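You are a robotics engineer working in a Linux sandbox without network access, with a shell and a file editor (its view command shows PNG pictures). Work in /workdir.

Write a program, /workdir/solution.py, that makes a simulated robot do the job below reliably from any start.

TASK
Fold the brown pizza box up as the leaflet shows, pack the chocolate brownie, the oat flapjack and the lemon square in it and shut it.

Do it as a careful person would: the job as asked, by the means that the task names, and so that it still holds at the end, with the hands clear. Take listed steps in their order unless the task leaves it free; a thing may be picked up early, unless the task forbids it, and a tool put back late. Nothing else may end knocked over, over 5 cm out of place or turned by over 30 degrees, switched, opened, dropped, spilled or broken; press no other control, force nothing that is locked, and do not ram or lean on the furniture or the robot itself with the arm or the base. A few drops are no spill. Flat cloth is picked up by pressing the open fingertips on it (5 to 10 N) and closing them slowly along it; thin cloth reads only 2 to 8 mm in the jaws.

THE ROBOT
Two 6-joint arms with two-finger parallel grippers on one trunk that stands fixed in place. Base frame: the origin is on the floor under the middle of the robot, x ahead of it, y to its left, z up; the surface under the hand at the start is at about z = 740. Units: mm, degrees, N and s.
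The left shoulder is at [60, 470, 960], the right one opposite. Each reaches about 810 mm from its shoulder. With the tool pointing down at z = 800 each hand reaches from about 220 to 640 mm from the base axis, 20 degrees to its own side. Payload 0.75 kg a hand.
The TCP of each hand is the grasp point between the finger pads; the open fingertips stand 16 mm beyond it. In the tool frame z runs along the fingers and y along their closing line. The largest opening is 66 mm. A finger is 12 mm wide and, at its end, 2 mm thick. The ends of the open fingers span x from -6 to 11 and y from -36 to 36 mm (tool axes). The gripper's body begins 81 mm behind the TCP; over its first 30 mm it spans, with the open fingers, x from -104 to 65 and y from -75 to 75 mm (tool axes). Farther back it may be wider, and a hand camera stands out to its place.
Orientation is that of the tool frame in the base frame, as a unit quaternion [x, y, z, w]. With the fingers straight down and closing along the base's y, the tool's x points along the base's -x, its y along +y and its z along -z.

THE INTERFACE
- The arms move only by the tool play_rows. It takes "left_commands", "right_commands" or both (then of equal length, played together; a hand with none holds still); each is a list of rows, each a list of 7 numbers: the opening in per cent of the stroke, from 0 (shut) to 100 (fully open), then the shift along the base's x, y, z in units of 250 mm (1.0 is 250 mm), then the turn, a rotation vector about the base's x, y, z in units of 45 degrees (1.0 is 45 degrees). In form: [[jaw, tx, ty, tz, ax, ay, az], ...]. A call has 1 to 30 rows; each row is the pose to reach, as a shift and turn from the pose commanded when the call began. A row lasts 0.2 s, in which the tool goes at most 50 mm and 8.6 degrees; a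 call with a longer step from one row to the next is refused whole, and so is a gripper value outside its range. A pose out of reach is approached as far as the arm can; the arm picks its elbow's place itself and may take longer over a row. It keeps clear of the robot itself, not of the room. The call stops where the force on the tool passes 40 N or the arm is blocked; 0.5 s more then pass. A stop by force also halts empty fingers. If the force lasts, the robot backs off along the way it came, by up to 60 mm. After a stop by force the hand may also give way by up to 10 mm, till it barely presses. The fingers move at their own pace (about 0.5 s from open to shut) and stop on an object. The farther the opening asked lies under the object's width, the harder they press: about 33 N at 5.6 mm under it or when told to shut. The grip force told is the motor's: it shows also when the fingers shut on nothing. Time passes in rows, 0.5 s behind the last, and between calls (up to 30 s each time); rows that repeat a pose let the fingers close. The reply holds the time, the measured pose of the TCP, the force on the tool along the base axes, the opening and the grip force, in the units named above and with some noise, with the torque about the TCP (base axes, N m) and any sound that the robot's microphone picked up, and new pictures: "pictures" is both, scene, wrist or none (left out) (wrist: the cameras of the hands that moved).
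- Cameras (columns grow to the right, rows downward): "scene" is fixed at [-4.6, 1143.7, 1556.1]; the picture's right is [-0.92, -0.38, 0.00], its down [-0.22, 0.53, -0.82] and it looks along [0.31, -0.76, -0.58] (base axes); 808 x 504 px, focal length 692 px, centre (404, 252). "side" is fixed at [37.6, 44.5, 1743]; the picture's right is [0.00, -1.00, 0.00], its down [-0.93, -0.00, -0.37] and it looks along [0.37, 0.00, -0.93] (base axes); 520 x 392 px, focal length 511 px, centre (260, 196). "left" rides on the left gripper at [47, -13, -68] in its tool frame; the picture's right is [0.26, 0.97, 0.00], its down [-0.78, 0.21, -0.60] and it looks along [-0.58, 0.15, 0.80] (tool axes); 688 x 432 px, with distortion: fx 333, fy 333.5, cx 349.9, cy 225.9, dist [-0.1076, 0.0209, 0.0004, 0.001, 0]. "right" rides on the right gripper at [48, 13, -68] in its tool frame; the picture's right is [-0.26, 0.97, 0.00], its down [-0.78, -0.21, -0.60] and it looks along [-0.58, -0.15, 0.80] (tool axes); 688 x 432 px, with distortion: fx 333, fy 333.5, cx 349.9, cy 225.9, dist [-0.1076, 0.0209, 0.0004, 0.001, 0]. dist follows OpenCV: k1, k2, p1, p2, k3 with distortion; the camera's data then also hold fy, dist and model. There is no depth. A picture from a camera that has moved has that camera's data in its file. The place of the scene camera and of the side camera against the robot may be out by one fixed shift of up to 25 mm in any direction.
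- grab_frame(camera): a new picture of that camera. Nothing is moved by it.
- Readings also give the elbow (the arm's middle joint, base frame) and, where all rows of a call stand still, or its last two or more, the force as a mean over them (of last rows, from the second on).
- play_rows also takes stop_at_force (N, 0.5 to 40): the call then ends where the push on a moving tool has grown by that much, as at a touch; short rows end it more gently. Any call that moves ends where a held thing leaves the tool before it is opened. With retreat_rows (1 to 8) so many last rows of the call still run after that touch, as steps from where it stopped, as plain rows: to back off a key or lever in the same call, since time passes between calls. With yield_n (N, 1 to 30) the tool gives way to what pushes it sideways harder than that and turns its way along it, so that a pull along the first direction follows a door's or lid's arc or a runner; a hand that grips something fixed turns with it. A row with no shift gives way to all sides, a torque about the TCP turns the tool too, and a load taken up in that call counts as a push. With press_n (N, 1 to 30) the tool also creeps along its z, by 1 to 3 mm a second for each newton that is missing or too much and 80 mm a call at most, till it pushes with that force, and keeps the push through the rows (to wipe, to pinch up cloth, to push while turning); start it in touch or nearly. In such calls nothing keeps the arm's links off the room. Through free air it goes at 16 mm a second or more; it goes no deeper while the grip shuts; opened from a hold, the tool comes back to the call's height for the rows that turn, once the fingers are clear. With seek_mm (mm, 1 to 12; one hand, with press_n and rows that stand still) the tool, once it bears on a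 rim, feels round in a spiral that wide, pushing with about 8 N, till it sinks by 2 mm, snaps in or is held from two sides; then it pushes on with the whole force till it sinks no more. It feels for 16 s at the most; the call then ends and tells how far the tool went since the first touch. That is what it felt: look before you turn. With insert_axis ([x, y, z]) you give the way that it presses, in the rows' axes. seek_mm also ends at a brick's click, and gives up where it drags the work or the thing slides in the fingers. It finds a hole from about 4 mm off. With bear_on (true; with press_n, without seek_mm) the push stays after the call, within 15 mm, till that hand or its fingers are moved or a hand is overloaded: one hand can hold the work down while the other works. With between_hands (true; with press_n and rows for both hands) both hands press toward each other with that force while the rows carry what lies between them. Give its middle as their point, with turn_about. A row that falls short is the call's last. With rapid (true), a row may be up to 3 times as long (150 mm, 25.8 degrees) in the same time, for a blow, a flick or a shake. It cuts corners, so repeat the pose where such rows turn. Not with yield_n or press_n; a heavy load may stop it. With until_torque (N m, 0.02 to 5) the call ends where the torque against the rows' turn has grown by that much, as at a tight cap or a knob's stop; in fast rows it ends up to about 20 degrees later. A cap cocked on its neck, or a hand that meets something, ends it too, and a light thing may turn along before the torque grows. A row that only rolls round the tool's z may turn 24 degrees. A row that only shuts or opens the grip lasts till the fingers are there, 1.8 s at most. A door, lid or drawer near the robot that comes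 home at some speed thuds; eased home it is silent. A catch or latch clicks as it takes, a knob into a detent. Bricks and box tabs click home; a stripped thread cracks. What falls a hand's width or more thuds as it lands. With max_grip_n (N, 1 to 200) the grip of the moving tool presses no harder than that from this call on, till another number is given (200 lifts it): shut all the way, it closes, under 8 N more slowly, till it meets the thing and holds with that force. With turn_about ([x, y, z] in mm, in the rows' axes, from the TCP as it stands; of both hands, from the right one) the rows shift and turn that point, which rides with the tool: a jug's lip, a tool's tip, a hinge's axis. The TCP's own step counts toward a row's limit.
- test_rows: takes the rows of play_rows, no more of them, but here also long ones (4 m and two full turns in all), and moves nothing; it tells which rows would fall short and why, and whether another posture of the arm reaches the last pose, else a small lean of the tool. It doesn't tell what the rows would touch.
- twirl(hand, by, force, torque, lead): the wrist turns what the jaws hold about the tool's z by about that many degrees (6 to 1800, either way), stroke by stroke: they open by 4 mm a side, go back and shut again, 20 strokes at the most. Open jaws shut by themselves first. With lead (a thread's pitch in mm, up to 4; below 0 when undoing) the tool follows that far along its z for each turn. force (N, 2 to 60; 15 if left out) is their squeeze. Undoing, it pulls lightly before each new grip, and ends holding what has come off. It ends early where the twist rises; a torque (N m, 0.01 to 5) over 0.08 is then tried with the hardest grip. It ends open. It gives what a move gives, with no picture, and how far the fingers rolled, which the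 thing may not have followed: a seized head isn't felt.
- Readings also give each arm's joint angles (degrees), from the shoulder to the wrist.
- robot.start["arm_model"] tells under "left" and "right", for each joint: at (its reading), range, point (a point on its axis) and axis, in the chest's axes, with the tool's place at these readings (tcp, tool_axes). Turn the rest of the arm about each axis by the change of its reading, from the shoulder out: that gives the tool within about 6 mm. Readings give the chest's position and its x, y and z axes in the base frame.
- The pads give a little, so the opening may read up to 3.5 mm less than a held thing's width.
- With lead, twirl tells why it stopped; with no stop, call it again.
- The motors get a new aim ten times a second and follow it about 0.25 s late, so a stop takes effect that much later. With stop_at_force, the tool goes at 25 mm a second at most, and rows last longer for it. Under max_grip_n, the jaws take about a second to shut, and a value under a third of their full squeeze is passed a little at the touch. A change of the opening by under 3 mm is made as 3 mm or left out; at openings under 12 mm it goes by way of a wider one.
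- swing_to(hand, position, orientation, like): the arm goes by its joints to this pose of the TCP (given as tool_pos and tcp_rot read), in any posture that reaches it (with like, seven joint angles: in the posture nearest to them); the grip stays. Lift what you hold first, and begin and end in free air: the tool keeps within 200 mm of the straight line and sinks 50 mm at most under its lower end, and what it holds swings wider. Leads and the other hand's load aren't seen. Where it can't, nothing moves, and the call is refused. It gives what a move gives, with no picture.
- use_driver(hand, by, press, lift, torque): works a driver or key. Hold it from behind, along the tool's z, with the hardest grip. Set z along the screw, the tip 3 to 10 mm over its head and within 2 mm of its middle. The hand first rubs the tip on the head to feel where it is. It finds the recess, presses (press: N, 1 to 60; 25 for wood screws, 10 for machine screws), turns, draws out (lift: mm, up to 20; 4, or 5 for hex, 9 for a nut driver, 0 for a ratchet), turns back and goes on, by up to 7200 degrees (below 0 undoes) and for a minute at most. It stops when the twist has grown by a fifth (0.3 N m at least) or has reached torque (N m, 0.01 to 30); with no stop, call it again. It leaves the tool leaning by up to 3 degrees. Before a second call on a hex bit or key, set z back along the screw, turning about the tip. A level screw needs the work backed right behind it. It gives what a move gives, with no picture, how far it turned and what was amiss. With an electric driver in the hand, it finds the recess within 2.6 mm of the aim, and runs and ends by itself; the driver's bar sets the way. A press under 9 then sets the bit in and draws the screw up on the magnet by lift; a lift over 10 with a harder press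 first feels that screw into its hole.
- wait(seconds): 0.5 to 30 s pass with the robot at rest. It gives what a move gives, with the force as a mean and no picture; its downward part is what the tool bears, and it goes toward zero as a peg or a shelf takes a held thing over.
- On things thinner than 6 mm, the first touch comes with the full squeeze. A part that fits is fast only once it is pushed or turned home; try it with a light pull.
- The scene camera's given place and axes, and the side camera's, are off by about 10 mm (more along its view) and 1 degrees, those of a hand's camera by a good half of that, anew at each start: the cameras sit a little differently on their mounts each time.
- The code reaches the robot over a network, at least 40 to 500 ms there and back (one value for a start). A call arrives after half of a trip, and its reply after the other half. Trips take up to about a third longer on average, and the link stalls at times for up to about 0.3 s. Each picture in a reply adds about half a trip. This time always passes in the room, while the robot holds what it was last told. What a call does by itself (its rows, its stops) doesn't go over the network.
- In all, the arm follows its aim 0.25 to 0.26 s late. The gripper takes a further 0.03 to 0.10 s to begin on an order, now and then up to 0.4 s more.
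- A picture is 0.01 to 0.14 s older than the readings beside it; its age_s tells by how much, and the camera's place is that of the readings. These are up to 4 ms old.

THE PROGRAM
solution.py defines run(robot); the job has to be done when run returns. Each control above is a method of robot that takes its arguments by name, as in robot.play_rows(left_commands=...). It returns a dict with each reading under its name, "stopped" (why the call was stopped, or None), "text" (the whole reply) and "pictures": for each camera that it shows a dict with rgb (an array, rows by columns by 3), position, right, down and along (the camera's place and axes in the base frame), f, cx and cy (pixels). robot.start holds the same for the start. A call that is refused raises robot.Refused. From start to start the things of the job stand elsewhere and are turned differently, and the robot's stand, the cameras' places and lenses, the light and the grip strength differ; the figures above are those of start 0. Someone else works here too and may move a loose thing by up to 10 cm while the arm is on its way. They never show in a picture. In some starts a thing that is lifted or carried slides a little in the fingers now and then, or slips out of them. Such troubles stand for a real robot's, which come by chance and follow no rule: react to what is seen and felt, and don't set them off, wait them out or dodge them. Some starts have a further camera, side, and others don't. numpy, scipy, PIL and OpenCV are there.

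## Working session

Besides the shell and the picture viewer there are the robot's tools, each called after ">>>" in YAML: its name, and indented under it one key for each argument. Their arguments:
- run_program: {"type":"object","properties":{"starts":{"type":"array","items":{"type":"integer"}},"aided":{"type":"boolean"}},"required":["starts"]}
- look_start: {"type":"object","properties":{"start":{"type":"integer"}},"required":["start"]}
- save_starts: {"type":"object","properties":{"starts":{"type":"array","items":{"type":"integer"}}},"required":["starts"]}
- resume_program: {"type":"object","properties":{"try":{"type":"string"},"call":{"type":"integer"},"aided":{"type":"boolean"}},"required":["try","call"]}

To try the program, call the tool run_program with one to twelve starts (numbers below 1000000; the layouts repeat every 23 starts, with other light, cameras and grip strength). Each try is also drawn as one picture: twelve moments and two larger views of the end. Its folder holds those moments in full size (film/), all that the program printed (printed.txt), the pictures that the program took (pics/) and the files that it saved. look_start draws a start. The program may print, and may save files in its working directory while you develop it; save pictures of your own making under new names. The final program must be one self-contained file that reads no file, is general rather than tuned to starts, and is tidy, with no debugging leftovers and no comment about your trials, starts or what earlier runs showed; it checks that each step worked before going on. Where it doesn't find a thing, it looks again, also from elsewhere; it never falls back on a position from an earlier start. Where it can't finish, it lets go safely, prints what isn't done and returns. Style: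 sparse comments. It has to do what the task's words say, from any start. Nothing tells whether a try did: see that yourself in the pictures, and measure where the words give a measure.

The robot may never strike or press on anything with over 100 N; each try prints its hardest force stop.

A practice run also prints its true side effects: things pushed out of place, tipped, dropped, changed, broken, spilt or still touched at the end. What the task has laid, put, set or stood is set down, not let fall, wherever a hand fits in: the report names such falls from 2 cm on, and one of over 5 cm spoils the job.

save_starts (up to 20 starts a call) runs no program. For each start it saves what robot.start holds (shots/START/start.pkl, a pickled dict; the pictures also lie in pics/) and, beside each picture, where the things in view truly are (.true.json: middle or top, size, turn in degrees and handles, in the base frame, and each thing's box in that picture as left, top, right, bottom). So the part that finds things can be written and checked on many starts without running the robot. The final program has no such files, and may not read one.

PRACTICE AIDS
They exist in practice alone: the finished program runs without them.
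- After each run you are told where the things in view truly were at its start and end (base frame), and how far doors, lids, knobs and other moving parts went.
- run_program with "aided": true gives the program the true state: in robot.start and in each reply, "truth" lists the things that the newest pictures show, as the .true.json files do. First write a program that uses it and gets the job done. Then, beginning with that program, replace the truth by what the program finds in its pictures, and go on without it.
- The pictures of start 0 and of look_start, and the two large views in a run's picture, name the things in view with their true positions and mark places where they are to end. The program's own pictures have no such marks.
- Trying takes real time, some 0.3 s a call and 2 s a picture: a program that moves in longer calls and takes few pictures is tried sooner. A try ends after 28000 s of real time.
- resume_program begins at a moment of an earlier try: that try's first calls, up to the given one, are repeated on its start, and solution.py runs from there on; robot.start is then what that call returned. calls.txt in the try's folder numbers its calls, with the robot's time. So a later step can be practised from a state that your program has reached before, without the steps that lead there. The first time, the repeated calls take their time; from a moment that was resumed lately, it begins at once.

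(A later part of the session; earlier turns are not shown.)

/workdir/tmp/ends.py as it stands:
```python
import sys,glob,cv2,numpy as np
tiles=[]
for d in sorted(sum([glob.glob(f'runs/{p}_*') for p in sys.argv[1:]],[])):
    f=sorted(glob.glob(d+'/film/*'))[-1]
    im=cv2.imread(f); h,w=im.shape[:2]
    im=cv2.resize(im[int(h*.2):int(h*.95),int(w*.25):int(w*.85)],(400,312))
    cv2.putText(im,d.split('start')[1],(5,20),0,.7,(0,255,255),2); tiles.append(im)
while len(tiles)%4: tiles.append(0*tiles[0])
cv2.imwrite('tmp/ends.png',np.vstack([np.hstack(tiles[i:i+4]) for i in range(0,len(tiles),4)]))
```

View /workdir/tmp/ends.png

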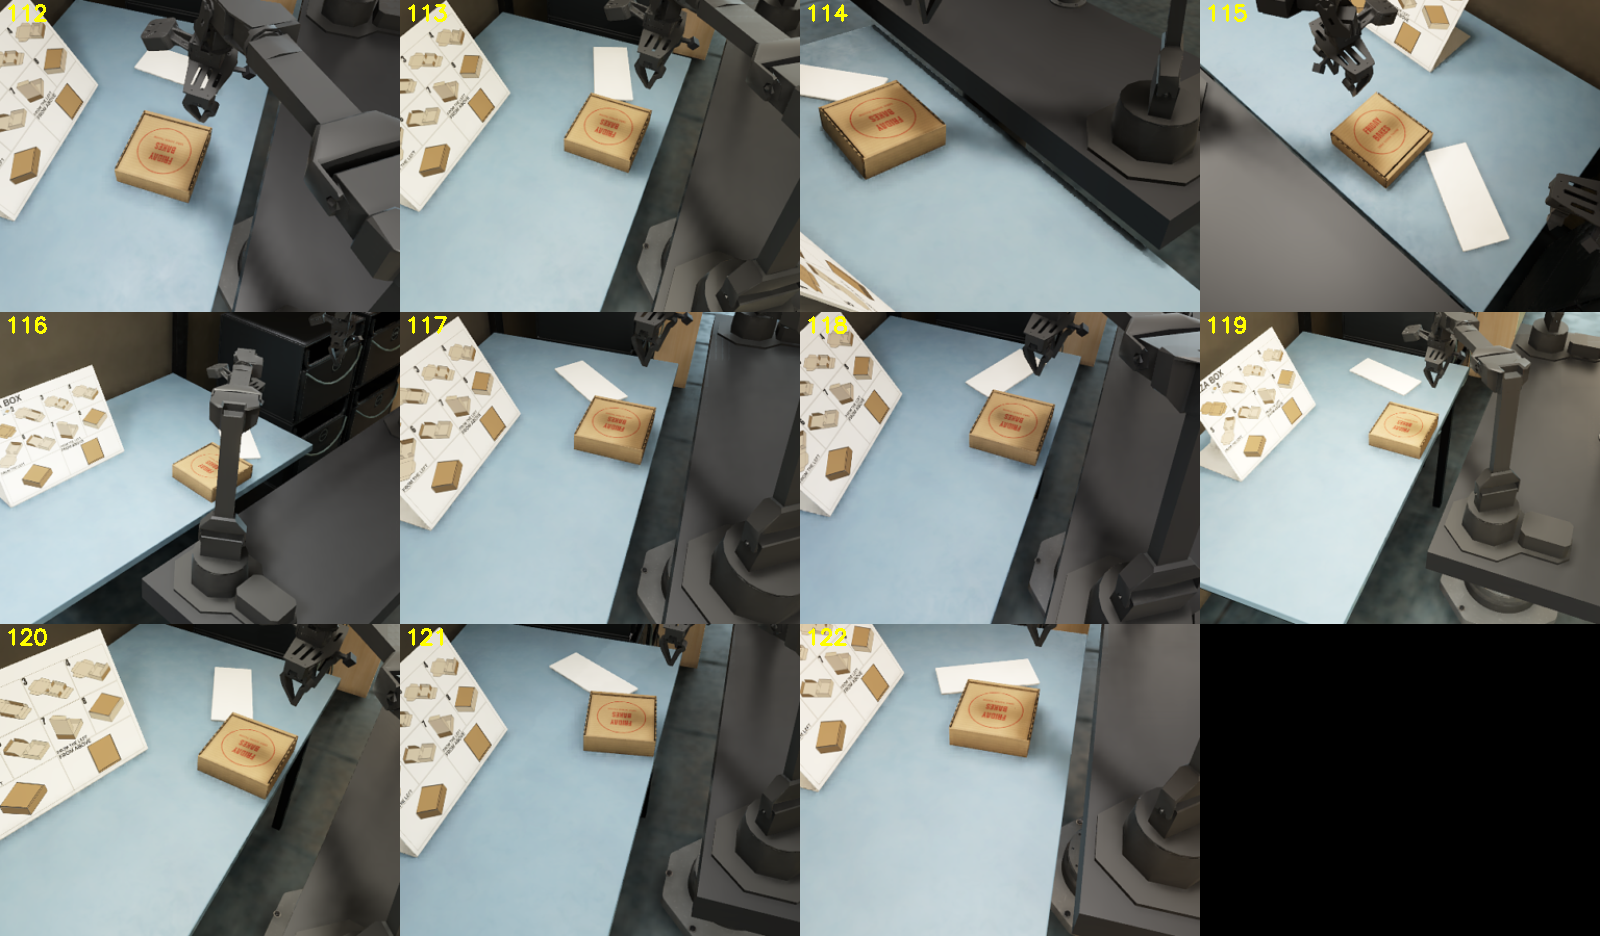

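>>> run_program:
  starts: [242,243,244,245,246,247]

```text
start 242: the program ran to its end; ended at 2157 s after 856 calls; force stops 0; side effects: none; picture: runs/130_start242/film.png
truly, at the start (base frame, mm): brown pizza box middle [505.0, 173.0, 741.0], turned -2.0 degrees; chocolate brownie middle [377.0, -156.0, 758.0], turned -148.0 degrees; brown pizza box inside top [505.0, 174.0, 743.0], turned -2.0 degrees; oat flapjack middle [412.0, -228.0, 757.0], turned -158.0 degrees; lemon square middle [448.0, -299.0, 757.0], turned -151.0 degrees; white serving board middle [412.0, -228.0, 744.0], turned -154.0 degrees; brown pizza box left front ear middle [392.0, 62.0, 741.0], turned to -0.0 degrees (shut 90.0, open 0.0); brown pizza box left side middle [397.0, 177.0, 741.0], turned to 0.0 degrees (shut 90.0, open 0.0); brown pizza box front wall middle [500.0, 59.0, 741.0], turned to -0.0 degrees (shut 90.0, open 0.0); brown pizza box wall top middle [499.0, 32.0, 741.0], turned to -0.0 degrees (shut 90.0, open 0.0); brown pizza box inner wall middle [498.0, 5.0, 741.0], turned to 0.0 degrees (shut 90.0, open 0.0); brown pizza box left back ear middle [401.0, 289.0, 741.0], turned to 0.0 degrees (shut 90.0, open 0.0)
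truly, at the end (base frame, mm): brown pizza box middle [401.0, 103.0, 741.0], turned -2.0 degrees; chocolate brownie middle [375.0, 62.0, 753.0], turned -128.0 degrees; brown pizza box inside top [401.0, 105.0, 743.0], turned -2.0 degrees; oat flapjack middle [370.0, 136.0, 752.0], turned 120.0 degrees; lemon square middle [433.0, 93.0, 752.0], turned -7.0 degrees; brown pizza box lid middle [401.0, 110.0, 789.0], turned to 93.0 degrees (shut 90.0, open 0.0); brown pizza box left lid wing middle [323.0, 110.0, 770.0], turned to 95.3 degrees (shut 90.0, open 0.0); brown pizza box left side middle [317.0, 106.0, 766.0], turned to 90.2 degrees (shut 90.0, open 0.0); brown pizza box left back ear middle [347.0, 191.0, 765.0], turned to 90.4 degrees (shut 90.0, open 0.0); brown pizza box back wall middle [404.0, 193.0, 766.0], turned to 87.5 degrees (shut 90.0, open 0.0); brown pizza box wall top middle [398.0, 17.0, 789.0], turned to 90.9 degrees (shut 90.0, open 0.0); brown pizza box left front ear middle [343.0, 19.0, 765.0], turned to 89.6 degrees (shut 90.0, open 0.0); brown pizza box lid flap middle [398.0, 26.0, 768.0], turned to 86.6 degrees (shut 90.0, open 0.0); brown pizza box inner wall middle [398.0, 21.0, 766.0], turned to 88.2 degrees (shut 90.0, open 0.0); brown pizza box right back ear middle [461.0, 187.0, 766.0], turned to 90.0 degrees (shut 90.0, open 0.0); brown pizza box front wall middle [398.0, 14.0, 766.0], turned to 89.4 degrees (shut 90.0, open 0.0)
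truly, parts that move: brown pizza box left front ear turns from 90 (shut) to 0 (open) degrees: -0 at the start, -27.8 to 154 on the way, 89.6 at the end; brown pizza box left side turns from 90 (shut) to 0 (open) degrees: 0 at the start, 0 to 148 on the way, 90.2 at the end; brown pizza box front wall turns from 90 (shut) to 0 (open) degrees: -0 at the start, -4.6 to 90.4 on the way, 89.4 at the end; brown pizza box wall top turns from 90 (shut) to 0 (open) degrees: -0 at the start, -0.3 to 96.7 on the way, 90.9 at the end; brown pizza box inner wall turns from 90 (shut) to 0 (open) degrees: 0 at the start, 0 to 108.4 on the way, 88.2 at the end; brown pizza box left back ear turns from 90 (shut) to 0 (open) degrees: 0 at the start, -27.8 to 156.6 on the way, 90.4 at the end; brown pizza box left lid wing turns from 90 (shut) to 0 (open) degrees: 0 at the start, 0 to 159.1 on the way, 95.3 at the end; brown pizza box lid turns from 90 (shut) to 0 (open) degrees: 0 at the start, -1.2 to 93 on the way, 93 at the end
The box is folded, packed and shut.

start 243: the program ran to its end; ended at 2065 s after 824 calls; force stops 0; side effects: none; picture: runs/130_start243/film.png
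truly, at the start (base frame, mm): brown pizza box middle [450.0, 52.0, 741.0], turned 17.0 degrees; chocolate brownie middle [497.0, -303.0, 758.0], turned -35.0 degrees; brown pizza box inside top [450.0, 54.0, 743.0], turned 17.0 degrees; oat flapjack middle [549.0, -242.0, 757.0], turned -45.0 degrees; lemon square middle [601.0, -182.0, 757.0], turned -38.0 degrees; brown pizza box left side middle [347.0, 20.0, 741.0], turned to 0.0 degrees (shut 90.0, open 0.0); brown pizza box left back ear middle [314.0, 128.0, 741.0], turned to 0.0 degrees (shut 90.0, open 0.0); brown pizza box left front ear middle [380.0, -90.0, 741.0], turned to -0.0 degrees (shut 90.0, open 0.0); brown pizza box back wall middle [417.0, 160.0, 741.0], turned to -0.0 degrees (shut 90.0, open 0.0); brown pizza box inner wall middle [499.0, -108.0, 741.0], turned to 0.0 degrees (shut 90.0, open 0.0); brown pizza box wall top middle [491.0, -83.0, 741.0], turned to -0.0 degrees (shut 90.0, open 0.0); white serving board middle [549.0, -242.0, 744.0], turned -41.0 degrees; brown pizza box left lid wing middle [290.0, 238.0, 741.0], turned to 0.0 degrees (shut 90.0, open 0.0); brown pizza box front wall middle [483.0, -56.0, 741.0], turned to -0.0 degrees (shut 90.0, open 0.0); brown pizza box lid middle [385.0, 264.0, 741.0], turned to -0.0 degrees (shut 90.0, open 0.0); brown pizza box right side middle [553.0, 84.0, 741.0], turned to 0.0 degrees (shut 90.0, open 0.0)
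truly, at the end (base frame, mm): brown pizza box middle [402.0, -7.0, 741.0], turned -1.0 degrees; chocolate brownie middle [363.0, -26.0, 753.0], turned -92.0 degrees; brown pizza box inside top [402.0, -5.0, 743.0], turned -1.0 degrees; oat flapjack middle [432.0, -39.0, 752.0], turned -66.0 degrees; lemon square middle [400.0, 34.0, 752.0], turned -11.0 degrees; brown pizza box left lid wing middle [324.0, -2.0, 771.0], turned to 95.8 degrees (shut 90.0, open 0.0); brown pizza box lid middle [402.0, 0.0, 790.0], turned to 92.5 degrees (shut 90.0, open 0.0); brown pizza box left side middle [318.0, -6.0, 766.0], turned to 89.6 degrees (shut 90.0, open 0.0); brown pizza box left back ear middle [346.0, 80.0, 766.0], turned to 89.4 degrees (shut 90.0, open 0.0); brown pizza box back wall middle [403.0, 83.0, 766.0], turned to 87.4 degrees (shut 90.0, open 0.0); brown pizza box wall top middle [401.0, -93.0, 790.0], turned to 90.3 degrees (shut 90.0, open 0.0); brown pizza box left front ear middle [346.0, -92.0, 766.0], turned to 89.6 degrees (shut 90.0, open 0.0); brown pizza box lid flap middle [401.0, -85.0, 770.0], turned to 87.1 degrees (shut 90.0, open 0.0); brown pizza box right back ear middle [460.0, 78.0, 766.0], turned to 89.4 degrees (shut 90.0, open 0.0); brown pizza box inner wall middle [401.0, -89.0, 766.0], turned to 88.8 degrees (shut 90.0, open 0.0); brown pizza box front wall middle [401.0, -96.0, 766.0], turned to 89.4 degrees (shut 90.0, open 0.0)
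truly, parts that move: brown pizza box left side turns from 90 (shut) to 0 (open) degrees: 0 at the start, 0 to 148 on the way, 89.6 at the end; brown pizza box left back ear turns from 90 (shut) to 0 (open) degrees: 0 at the start, -27.8 to 156.3 on the way, 89.4 at the end; brown pizza box left front ear turns from 90 (shut) to 0 (open) degrees: -0 at the start, -27.8 to 155.2 on the way, 89.6 at the end; brown pizza box back wall turns from 90 (shut) to 0 (open) degrees: -0 at the start, -0.6 to 90.5 on the way, 87.4 at the end; brown pizza box inner wall turns from 90 (shut) to 0 (open) degrees: 0 at the start, -0.1 to 108.7 on the way, 88.8 at the end; brown pizza box wall top turns from 90 (shut) to 0 (open) degrees: -0 at the start, -1.3 to 96.5 on the way, 90.3 at the end; brown pizza box left lid wing turns from 90 (shut) to 0 (open) degrees: 0 at the start, 0 to 160 on the way, 95.8 at the end; brown pizza box front wall turns from 90 (shut) to 0 (open) degrees: -0 at the start, -1.8 to 90.6 on the way, 89.4 at the end
The box is folded, packed and shut.

start 244: the program ran to its end; ended at 2031 s after 760 calls; force stops 0; side effects: none; picture: runs/130_start244/film.png
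truly, at the start (base frame, mm): brown pizza box middle [393.0, 93.0, 741.0], turned 12.0 degrees; chocolate brownie middle [502.0, -229.0, 758.0], turned 76.0 degrees; brown pizza box inside top [392.0, 94.0, 743.0], turned 12.0 degrees; oat flapjack middle [427.0, -201.0, 757.0], turned 66.0 degrees; lemon square middle [352.0, -173.0, 757.0], turned 73.0 degrees; brown pizza box left side middle [287.0, 71.0, 741.0], turned to 0.0 degrees (shut 90.0, open 0.0); brown pizza box front wall middle [415.0, -18.0, 741.0], turned to -0.0 degrees (shut 90.0, open 0.0); brown pizza box left front ear middle [310.0, -42.0, 741.0], turned to -0.0 degrees (shut 90.0, open 0.0); brown pizza box left back ear middle [264.0, 181.0, 741.0], turned to 0.0 degrees (shut 90.0, open 0.0); brown pizza box back wall middle [370.0, 204.0, 741.0], turned to -0.0 degrees (shut 90.0, open 0.0); brown pizza box wall top middle [421.0, -45.0, 741.0], turned to -0.0 degrees (shut 90.0, open 0.0); brown pizza box right side middle [498.0, 115.0, 741.0], turned to 0.0 degrees (shut 90.0, open 0.0); brown pizza box inner wall middle [426.0, -71.0, 741.0], turned to 0.0 degrees (shut 90.0, open 0.0); brown pizza box right front ear middle [522.0, 2.0, 741.0], turned to -0.0 degrees (shut 90.0, open 0.0); white serving board middle [427.0, -201.0, 744.0], turned 70.0 degrees; brown pizza box right back ear middle [476.0, 225.0, 741.0], turned to 0.0 degrees (shut 90.0, open 0.0)
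truly, at the end (base frame, mm): brown pizza box middle [391.0, 102.0, 741.0], turned -2.0 degrees; chocolate brownie middle [355.0, 85.0, 753.0], turned 176.0 degrees; brown pizza box inside top [391.0, 104.0, 743.0], turned -2.0 degrees; oat flapjack middle [422.0, 74.0, 752.0], turned 80.0 degrees; lemon square middle [355.0, 145.0, 752.0], turned 87.0 degrees; brown pizza box lid middle [392.0, 109.0, 788.0], turned to 93.2 degrees (shut 90.0, open 0.0); brown pizza box left lid wing middle [314.0, 109.0, 770.0], turned to 96.2 degrees (shut 90.0, open 0.0); brown pizza box left side middle [307.0, 105.0, 766.0], turned to 89.4 degrees (shut 90.0, open 0.0); brown pizza box left back ear middle [337.0, 190.0, 766.0], turned to 89.7 degrees (shut 90.0, open 0.0); brown pizza box wall top middle [389.0, 16.0, 789.0], turned to 91.8 degrees (shut 90.0, open 0.0); brown pizza box back wall middle [394.0, 192.0, 766.0], turned to 87.5 degrees (shut 90.0, open 0.0); brown pizza box left front ear middle [334.0, 18.0, 766.0], turned to 89.6 degrees (shut 90.0, open 0.0); brown pizza box lid flap middle [389.0, 25.0, 768.0], turned to 86.5 degrees (shut 90.0, open 0.0); brown pizza box inner wall middle [389.0, 20.0, 766.0], turned to 87.3 degrees (shut 90.0, open 0.0); brown pizza box front wall middle [389.0, 13.0, 766.0], turned to 89.4 degrees (shut 90.0, open 0.0); brown pizza box right back ear middle [451.0, 187.0, 766.0], turned to 89.5 degrees (shut 90.0, open 0.0)
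truly, parts that move: brown pizza box left side turns from 90 (shut) to 0 (open) degrees: 0 at the start, 0 to 147 on the way, 89.4 at the end; brown pizza box front wall turns from 90 (shut) to 0 (open) degrees: -0 at the start, -3.3 to 90.6 on the way, 89.4 at the end; brown pizza box left front ear turns from 90 (shut) to 0 (open) degrees: -0 at the start, -26.1 to 154 on the way, 89.6 at the end; brown pizza box left back ear turns from 90 (shut) to 0 (open) degrees: 0 at the start, -26.6 to 156.2 on the way, 89.7 at the end; brown pizza box back wall turns from 90 (shut) to 0 (open) degrees: -0 at the start, -0.9 to 90.5 on the way, 87.5 at the end; brown pizza box wall top turns from 90 (shut) to 0 (open) degrees: -0 at the start, -0.3 to 100.4 on the way, 91.8 at the end; brown pizza box right side turns from 90 (shut) to 0 (open) degrees: 0 at the start, 0 to 140.5 on the way, 89.4 at the end; brown pizza box inner wall turns from 90 (shut) to 0 (open) degrees: 0 at the start, 0 to 107.9 on the way, 87.3 at the end
The box is folded, packed and shut.

start 245: the program ran to its end; ended at 2293 s after 876 calls; force stops 1, the hardest at 40 N; side effects: none; picture: runs/130_start245/film.png
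truly, at the start (base frame, mm): brown pizza box middle [392.0, 124.0, 741.0], turned 0.0 degrees; chocolate brownie middle [357.0, -226.0, 758.0], turned -130.0 degrees; brown pizza box inside top [392.0, 126.0, 743.0], turned 0.0 degrees; oat flapjack middle [413.0, -284.0, 757.0], turned -140.0 degrees; lemon square middle [468.0, -342.0, 757.0], turned -133.0 degrees; white serving board middle [413.0, -284.0, 744.0], turned -136.0 degrees; brown pizza box left front ear middle [283.0, 10.0, 741.0], turned to -0.0 degrees (shut 90.0, open 0.0); brown pizza box left side middle [284.0, 125.0, 741.0], turned to 0.0 degrees (shut 90.0, open 0.0); brown pizza box front wall middle [391.0, 11.0, 741.0], turned to -0.0 degrees (shut 90.0, open 0.0); brown pizza box wall top middle [391.0, -17.0, 741.0], turned to -0.0 degrees (shut 90.0, open 0.0); brown pizza box inner wall middle [391.0, -44.0, 741.0], turned to 0.0 degrees (shut 90.0, open 0.0); brown pizza box left back ear middle [285.0, 237.0, 741.0], turned to 0.0 degrees (shut 90.0, open 0.0); brown pizza box back wall middle [392.0, 237.0, 741.0], turned to -0.0 degrees (shut 90.0, open 0.0); brown pizza box right front ear middle [499.0, 8.0, 741.0], turned to -0.0 degrees (shut 90.0, open 0.0); brown pizza box right side middle [500.0, 123.0, 741.0], turned to 0.0 degrees (shut 90.0, open 0.0); brown pizza box right back ear middle [500.0, 236.0, 741.0], turned to 0.0 degrees (shut 90.0, open 0.0)
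truly, at the end (base frame, mm): brown pizza box middle [400.0, 106.0, 741.0], turned -1.0 degrees; chocolate brownie middle [439.0, 76.0, 753.0], turned 176.0 degrees; brown pizza box inside top [400.0, 107.0, 743.0], turned -1.0 degrees; oat flapjack middle [365.0, 77.0, 752.0], turned -115.0 degrees; lemon square middle [401.0, 141.0, 752.0], turned -111.0 degrees; brown pizza box lid middle [400.0, 112.0, 789.0], turned to 92.0 degrees (shut 90.0, open 0.0); brown pizza box left lid wing middle [323.0, 111.0, 770.0], turned to 96.3 degrees (shut 90.0, open 0.0); brown pizza box left side middle [316.0, 108.0, 766.0], turned to 89.8 degrees (shut 90.0, open 0.0); brown pizza box left back ear middle [345.0, 193.0, 766.0], turned to 90.2 degrees (shut 90.0, open 0.0); brown pizza box wall top middle [398.0, 20.0, 790.0], turned to 90.0 degrees (shut 90.0, open 0.0); brown pizza box back wall middle [402.0, 195.0, 766.0], turned to 88.5 degrees (shut 90.0, open 0.0); brown pizza box left front ear middle [343.0, 21.0, 766.0], turned to 89.6 degrees (shut 90.0, open 0.0); brown pizza box lid flap middle [398.0, 27.0, 769.0], turned to 87.9 degrees (shut 90.0, open 0.0); brown pizza box inner wall middle [398.0, 23.0, 766.0], turned to 89.1 degrees (shut 90.0, open 0.0); brown pizza box front wall middle [398.0, 16.0, 766.0], turned to 89.4 degrees (shut 90.0, open 0.0); brown pizza box right back ear middle [460.0, 190.0, 766.0], turned to 89.5 degrees (shut 90.0, open 0.0)
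truly, parts that move: brown pizza box left front ear turns from 90 (shut) to 0 (open) degrees: -0 at the start, -23.3 to 155.5 on the way, 89.6 at the end; brown pizza box left side turns from 90 (shut) to 0 (open) degrees: 0 at the start, 0 to 146.1 on the way, 89.8 at the end; brown pizza box front wall turns from 90 (shut) to 0 (open) degrees: -0 at the start, -1.4 to 90.6 on the way, 89.4 at the end; brown pizza box wall top turns from 90 (shut) to 0 (open) degrees: -0 at the start, -0.3 to 97.7 on the way, 90 at the end; brown pizza box inner wall turns from 90 (shut) to 0 (open) degrees: 0 at the start, -1.1 to 102.2 on the way, 89.1 at the end; brown pizza box left back ear turns from 90 (shut) to 0 (open) degrees: 0 at the start, -23.8 to 156 on the way, 90.2 at the end; brown pizza box back wall turns from 90 (shut) to 0 (open) degrees: -0 at the start, -0.8 to 90.5 on the way, 88.5 at the end; brown pizza box right front ear turns from 90 (shut) to 0 (open) degrees: -0 at the start, -9.2 to 154.3 on the way, 89.6 at the end
The box is folded, packed and shut.

start 246: the program ran to its end; ended at 2168 s after 784 calls; force stops 0; side effects: none; picture: runs/130_start246/film.png
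truly, at the start (base frame, mm): brown pizza box middle [361.0, 101.0, 741.0], turned -25.0 degrees; chocolate brownie middle [535.0, -275.0, 758.0], turned -6.0 degrees; brown pizza box inside top [362.0, 102.0, 743.0], turned -25.0 degrees; oat flapjack middle [551.0, -197.0, 757.0], turned -16.0 degrees; lemon square middle [568.0, -118.0, 757.0], turned -9.0 degrees; brown pizza box left side middle [263.0, 147.0, 741.0], turned to 0.0 degrees (shut 90.0, open 0.0); brown pizza box front wall middle [313.0, -2.0, 741.0], turned to -0.0 degrees (shut 90.0, open 0.0); brown pizza box back wall middle [409.0, 203.0, 741.0], turned to -0.0 degrees (shut 90.0, open 0.0); brown pizza box right side middle [459.0, 55.0, 741.0], turned to 0.0 degrees (shut 90.0, open 0.0); brown pizza box wall top middle [301.0, -27.0, 741.0], turned to -0.0 degrees (shut 90.0, open 0.0); brown pizza box left front ear middle [214.0, 43.0, 741.0], turned to -0.0 degrees (shut 90.0, open 0.0); brown pizza box left back ear middle [311.0, 249.0, 741.0], turned to 0.0 degrees (shut 90.0, open 0.0); brown pizza box inner wall middle [290.0, -51.0, 741.0], turned to 0.0 degrees (shut 90.0, open 0.0); brown pizza box right front ear middle [410.0, -49.0, 741.0], turned to -0.0 degrees (shut 90.0, open 0.0); brown pizza box right back ear middle [507.0, 157.0, 741.0], turned to 0.0 degrees (shut 90.0, open 0.0); white serving board middle [551.0, -197.0, 744.0], turned -12.0 degrees
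truly, at the end (base frame, mm): brown pizza box middle [399.0, 102.0, 741.0], turned -1.0 degrees; chocolate brownie middle [376.0, 66.0, 753.0], turned 54.0 degrees; brown pizza box inside top [400.0, 104.0, 743.0], turned -1.0 degrees; oat flapjack middle [366.0, 139.0, 752.0], turned -92.0 degrees; lemon square middle [432.0, 120.0, 752.0], turned -8.0 degrees; brown pizza box lid middle [400.0, 109.0, 789.0], turned to 92.9 degrees (shut 90.0, open 0.0); brown pizza box left lid wing middle [322.0, 108.0, 770.0], turned to 96.8 degrees (shut 90.0, open 0.0); brown pizza box left side middle [315.0, 104.0, 766.0], turned to 89.9 degrees (shut 90.0, open 0.0); brown pizza box left back ear middle [345.0, 189.0, 765.0], turned to 90.0 degrees (shut 90.0, open 0.0); brown pizza box wall top middle [397.0, 16.0, 790.0], turned to 90.5 degrees (shut 90.0, open 0.0); brown pizza box back wall middle [402.0, 192.0, 766.0], turned to 87.5 degrees (shut 90.0, open 0.0); brown pizza box left front ear middle [343.0, 17.0, 766.0], turned to 89.6 degrees (shut 90.0, open 0.0); brown pizza box lid flap middle [398.0, 24.0, 769.0], turned to 86.7 degrees (shut 90.0, open 0.0); brown pizza box inner wall middle [397.0, 20.0, 766.0], turned to 88.6 degrees (shut 90.0, open 0.0); brown pizza box front wall middle [397.0, 12.0, 766.0], turned to 89.4 degrees (shut 90.0, open 0.0); brown pizza box right back ear middle [459.0, 186.0, 766.0], turned to 90.1 degrees (shut 90.0, open 0.0)
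truly, parts that move: brown pizza box left side turns from 90 (shut) to 0 (open) degrees: 0 at the start, 0 to 144.3 on the way, 89.9 at the end; brown pizza box front wall turns from 90 (shut) to 0 (open) degrees: -0 at the start, -1 to 90.6 on the way, 89.4 at the end; brown pizza box back wall turns from 90 (shut) to 0 (open) degrees: -0 at the start, -0.9 to 90.5 on the way, 87.5 at the end; brown pizza box right side turns from 90 (shut) to 0 (open) degrees: 0 at the start, 0 to 144.7 on the way, 89.3 at the end; brown pizza box wall top turns from 90 (shut) to 0 (open) degrees: -0 at the start, -1.4 to 101 on the way, 90.5 at the end; brown pizza box left front ear turns from 90 (shut) to 0 (open) degrees: -0 at the start, -18.6 to 155.4 on the way, 89.6 at the end; brown pizza box left back ear turns from 90 (shut) to 0 (open) degrees: 0 at the start, -19 to 156.5 on the way, 90 at the end; brown pizza box inner wall turns from 90 (shut) to 0 (open) degrees: 0 at the start, 0 to 107.8 on the way, 88.6 at the end
The box is folded, packed and shut.

start 247: the program ran to its end; ended at 2325 s after 872 calls; force stops 1, the hardest at 40 N; side effects: none; picture: runs/130_start247/film.png
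truly, at the start (base frame, mm): brown pizza box middle [465.0, 60.0, 741.0], turned -6.0 degrees; chocolate brownie middle [407.0, -283.0, 758.0], turned -52.0 degrees; brown pizza box inside top [465.0, 62.0, 743.0], turned -6.0 degrees; oat flapjack middle [476.0, -241.0, 757.0], turned -62.0 degrees; lemon square middle [544.0, -199.0, 757.0], turned -55.0 degrees; white serving board middle [476.0, -241.0, 744.0], turned -58.0 degrees; brown pizza box left side middle [357.0, 70.0, 741.0], turned to 0.0 degrees (shut 90.0, open 0.0); brown pizza box inner wall middle [449.0, -107.0, 741.0], turned to 0.0 degrees (shut 90.0, open 0.0); brown pizza box left front ear middle [346.0, -44.0, 741.0], turned to -0.0 degrees (shut 90.0, open 0.0); brown pizza box left back ear middle [368.0, 183.0, 741.0], turned to 0.0 degrees (shut 90.0, open 0.0); brown pizza box wall top middle [451.0, -80.0, 741.0], turned to -0.0 degrees (shut 90.0, open 0.0); brown pizza box front wall middle [454.0, -53.0, 741.0], turned to -0.0 degrees (shut 90.0, open 0.0); brown pizza box back wall middle [476.0, 173.0, 741.0], turned to -0.0 degrees (shut 90.0, open 0.0); brown pizza box right front ear middle [561.0, -65.0, 741.0], turned to -0.0 degrees (shut 90.0, open 0.0); brown pizza box right side middle [573.0, 49.0, 741.0], turned to 0.0 degrees (shut 90.0, open 0.0); brown pizza box left lid wing middle [389.0, 293.0, 741.0], turned to 0.0 degrees (shut 90.0, open 0.0)
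truly, at the end (base frame, mm): brown pizza box middle [402.0, 106.0, 741.0], turned -1.0 degrees; chocolate brownie middle [444.0, 86.0, 753.0], turned -91.0 degrees; brown pizza box inside top [402.0, 108.0, 743.0], turned -1.0 degrees; oat flapjack middle [371.0, 77.0, 752.0], turned -69.0 degrees; lemon square middle [403.0, 147.0, 752.0], turned -104.0 degrees; brown pizza box lid middle [402.0, 113.0, 789.0], turned to 92.4 degrees (shut 90.0, open 0.0); brown pizza box left lid wing middle [323.0, 111.0, 770.0], turned to 90.4 degrees (shut 90.0, open 0.0); brown pizza box left side middle [318.0, 107.0, 766.0], turned to 89.5 degrees (shut 90.0, open 0.0); brown pizza box left back ear middle [346.0, 193.0, 766.0], turned to 90.2 degrees (shut 90.0, open 0.0); brown pizza box wall top middle [401.0, 20.0, 790.0], turned to 90.1 degrees (shut 90.0, open 0.0); brown pizza box back wall middle [404.0, 196.0, 766.0], turned to 88.1 degrees (shut 90.0, open 0.0); brown pizza box left front ear middle [346.0, 21.0, 766.0], turned to 89.6 degrees (shut 90.0, open 0.0); brown pizza box lid flap middle [401.0, 28.0, 768.0], turned to 87.4 degrees (shut 90.0, open 0.0); brown pizza box inner wall middle [401.0, 24.0, 766.0], turned to 89.0 degrees (shut 90.0, open 0.0); brown pizza box front wall middle [401.0, 17.0, 766.0], turned to 89.4 degrees (shut 90.0, open 0.0); brown pizza box right back ear middle [461.0, 191.0, 766.0], turned to 89.4 degrees (shut 90.0, open 0.0)
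truly, parts that move: brown pizza box left side turns from 90 (shut) to 0 (open) degrees: 0 at the start, 0 to 144.2 on the way, 89.5 at the end; brown pizza box inner wall turns from 90 (shut) to 0 (open) degrees: 0 at the start, 0 to 107.7 on the way, 89 at the end; brown pizza box left front ear turns from 90 (shut) to 0 (open) degrees: -0 at the start, -18.4 to 155.8 on the way, 89.6 at the end; brown pizza box left back ear turns from 90 (shut) to 0 (open) degrees: 0 at the start, -18.8 to 156.2 on the way, 90.2 at the end; brown pizza box wall top turns from 90 (shut) to 0 (open) degrees: -0 at the start, -0.3 to 97.5 on the way, 90.1 at the end; brown pizza box front wall turns from 90 (shut) to 0 (open) degrees: -0 at the start, -3.5 to 90.6 on the way, 89.4 at the end; brown pizza box back wall turns from 90 (shut) to 0 (open) degrees: -0 at the start, -1 to 90.5 on the way, 88.1 at the end; brown pizza box right front ear turns from 90 (shut) to 0 (open) degrees: -0 at the start, -7.1 to 149.3 on the way, 89.6 at the end
The box is folded, packed and shut.
```

```bash
cd /workdir && python3 tmp/ends.py 129 130 && md5sum solution.py tmp/solution_v3.py runs/129_start236/solution.py runs/130_start247/solution.py
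```

```text
526c89730f7a26622b95909e987416c1  solution.py
526c89730f7a26622b95909e987416c1  tmp/solution_v3.py
526c89730f7a26622b95909e987416c1  runs/129_start236/solution.py
526c89730f7a26622b95909e987416c1  runs/130_start247/solution.py
```

View /workdir/tmp/ends.png

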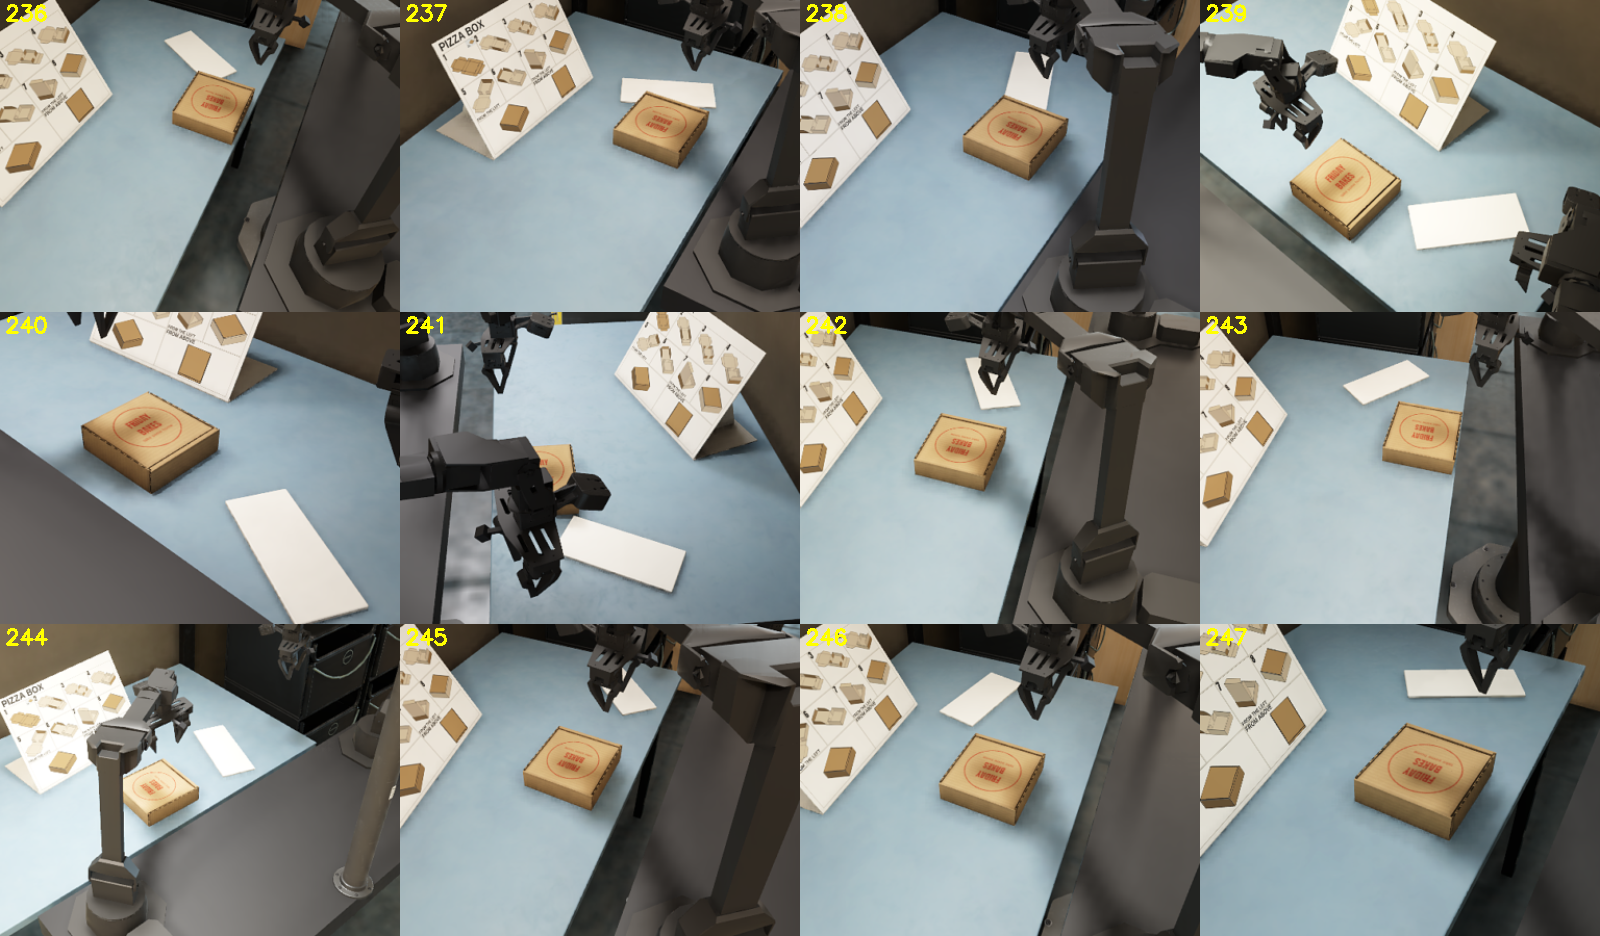

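```bash
cd /workdir; md5sum solution.py tmp/solution_v3.py; wc solution.py; ls; ls src; cat mk.py
```

```text
526c89730f7a26622b95909e987416c1  solution.py
526c89730f7a26622b95909e987416c1  tmp/solution_v3.py
 1822 12107 90034 solution.py
__pycache__
d.sh
dev
exp
mk.py
pics
runs
shots
solution.py
src
src_bak11
src_bak12
src_bak13
src_bak15
src_bak16
start0
tmp
act.py
box.py
cake.py
core.py
dbg.py
job.py
see.py
import sys,pickle,py_compile,glob
# mk.py EXP [RUN STAGE]
s=''.join(open(f'/workdir/src/{f}.py').read() for f in('core','box','see','act','cake','job'))
if sys.argv[1]!='final':
    s+=open('/workdir/src/dbg.py').read()
    s+=f'STAGE={(sys.argv+[0,0])[3]!r}\n'
    if len(sys.argv)>2:
        import zlib,base64,pickletools
        s+='import zlib,base64\nBLOB=[]\n'
        for run in sys.argv[2].split(','):
            f=sorted(glob.glob(f'/workdir/runs/{run}/state_{sys.argv[3]}.pkl') or glob.glob(f'/workdir/runs/{run}*/state_{sys.argv[3]}.pkl'),key=len)[0]; blob=open(f,'rb').read()
            s+=f'BLOB.append(zlib.decompress(base64.b64decode({base64.b64encode(zlib.compress(blob))!r})))\n'
            print(f,'call',[a for o,a,p in pickletools.genops(blob) if o.name.startswith('BININT')][0])
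    s+=open(f'/workdir/exp/{sys.argv[1]}.py').read()
open('/workdir/solution.py','w').write(s); py_compile.compile('/workdir/solution.py',doraise=True)
```

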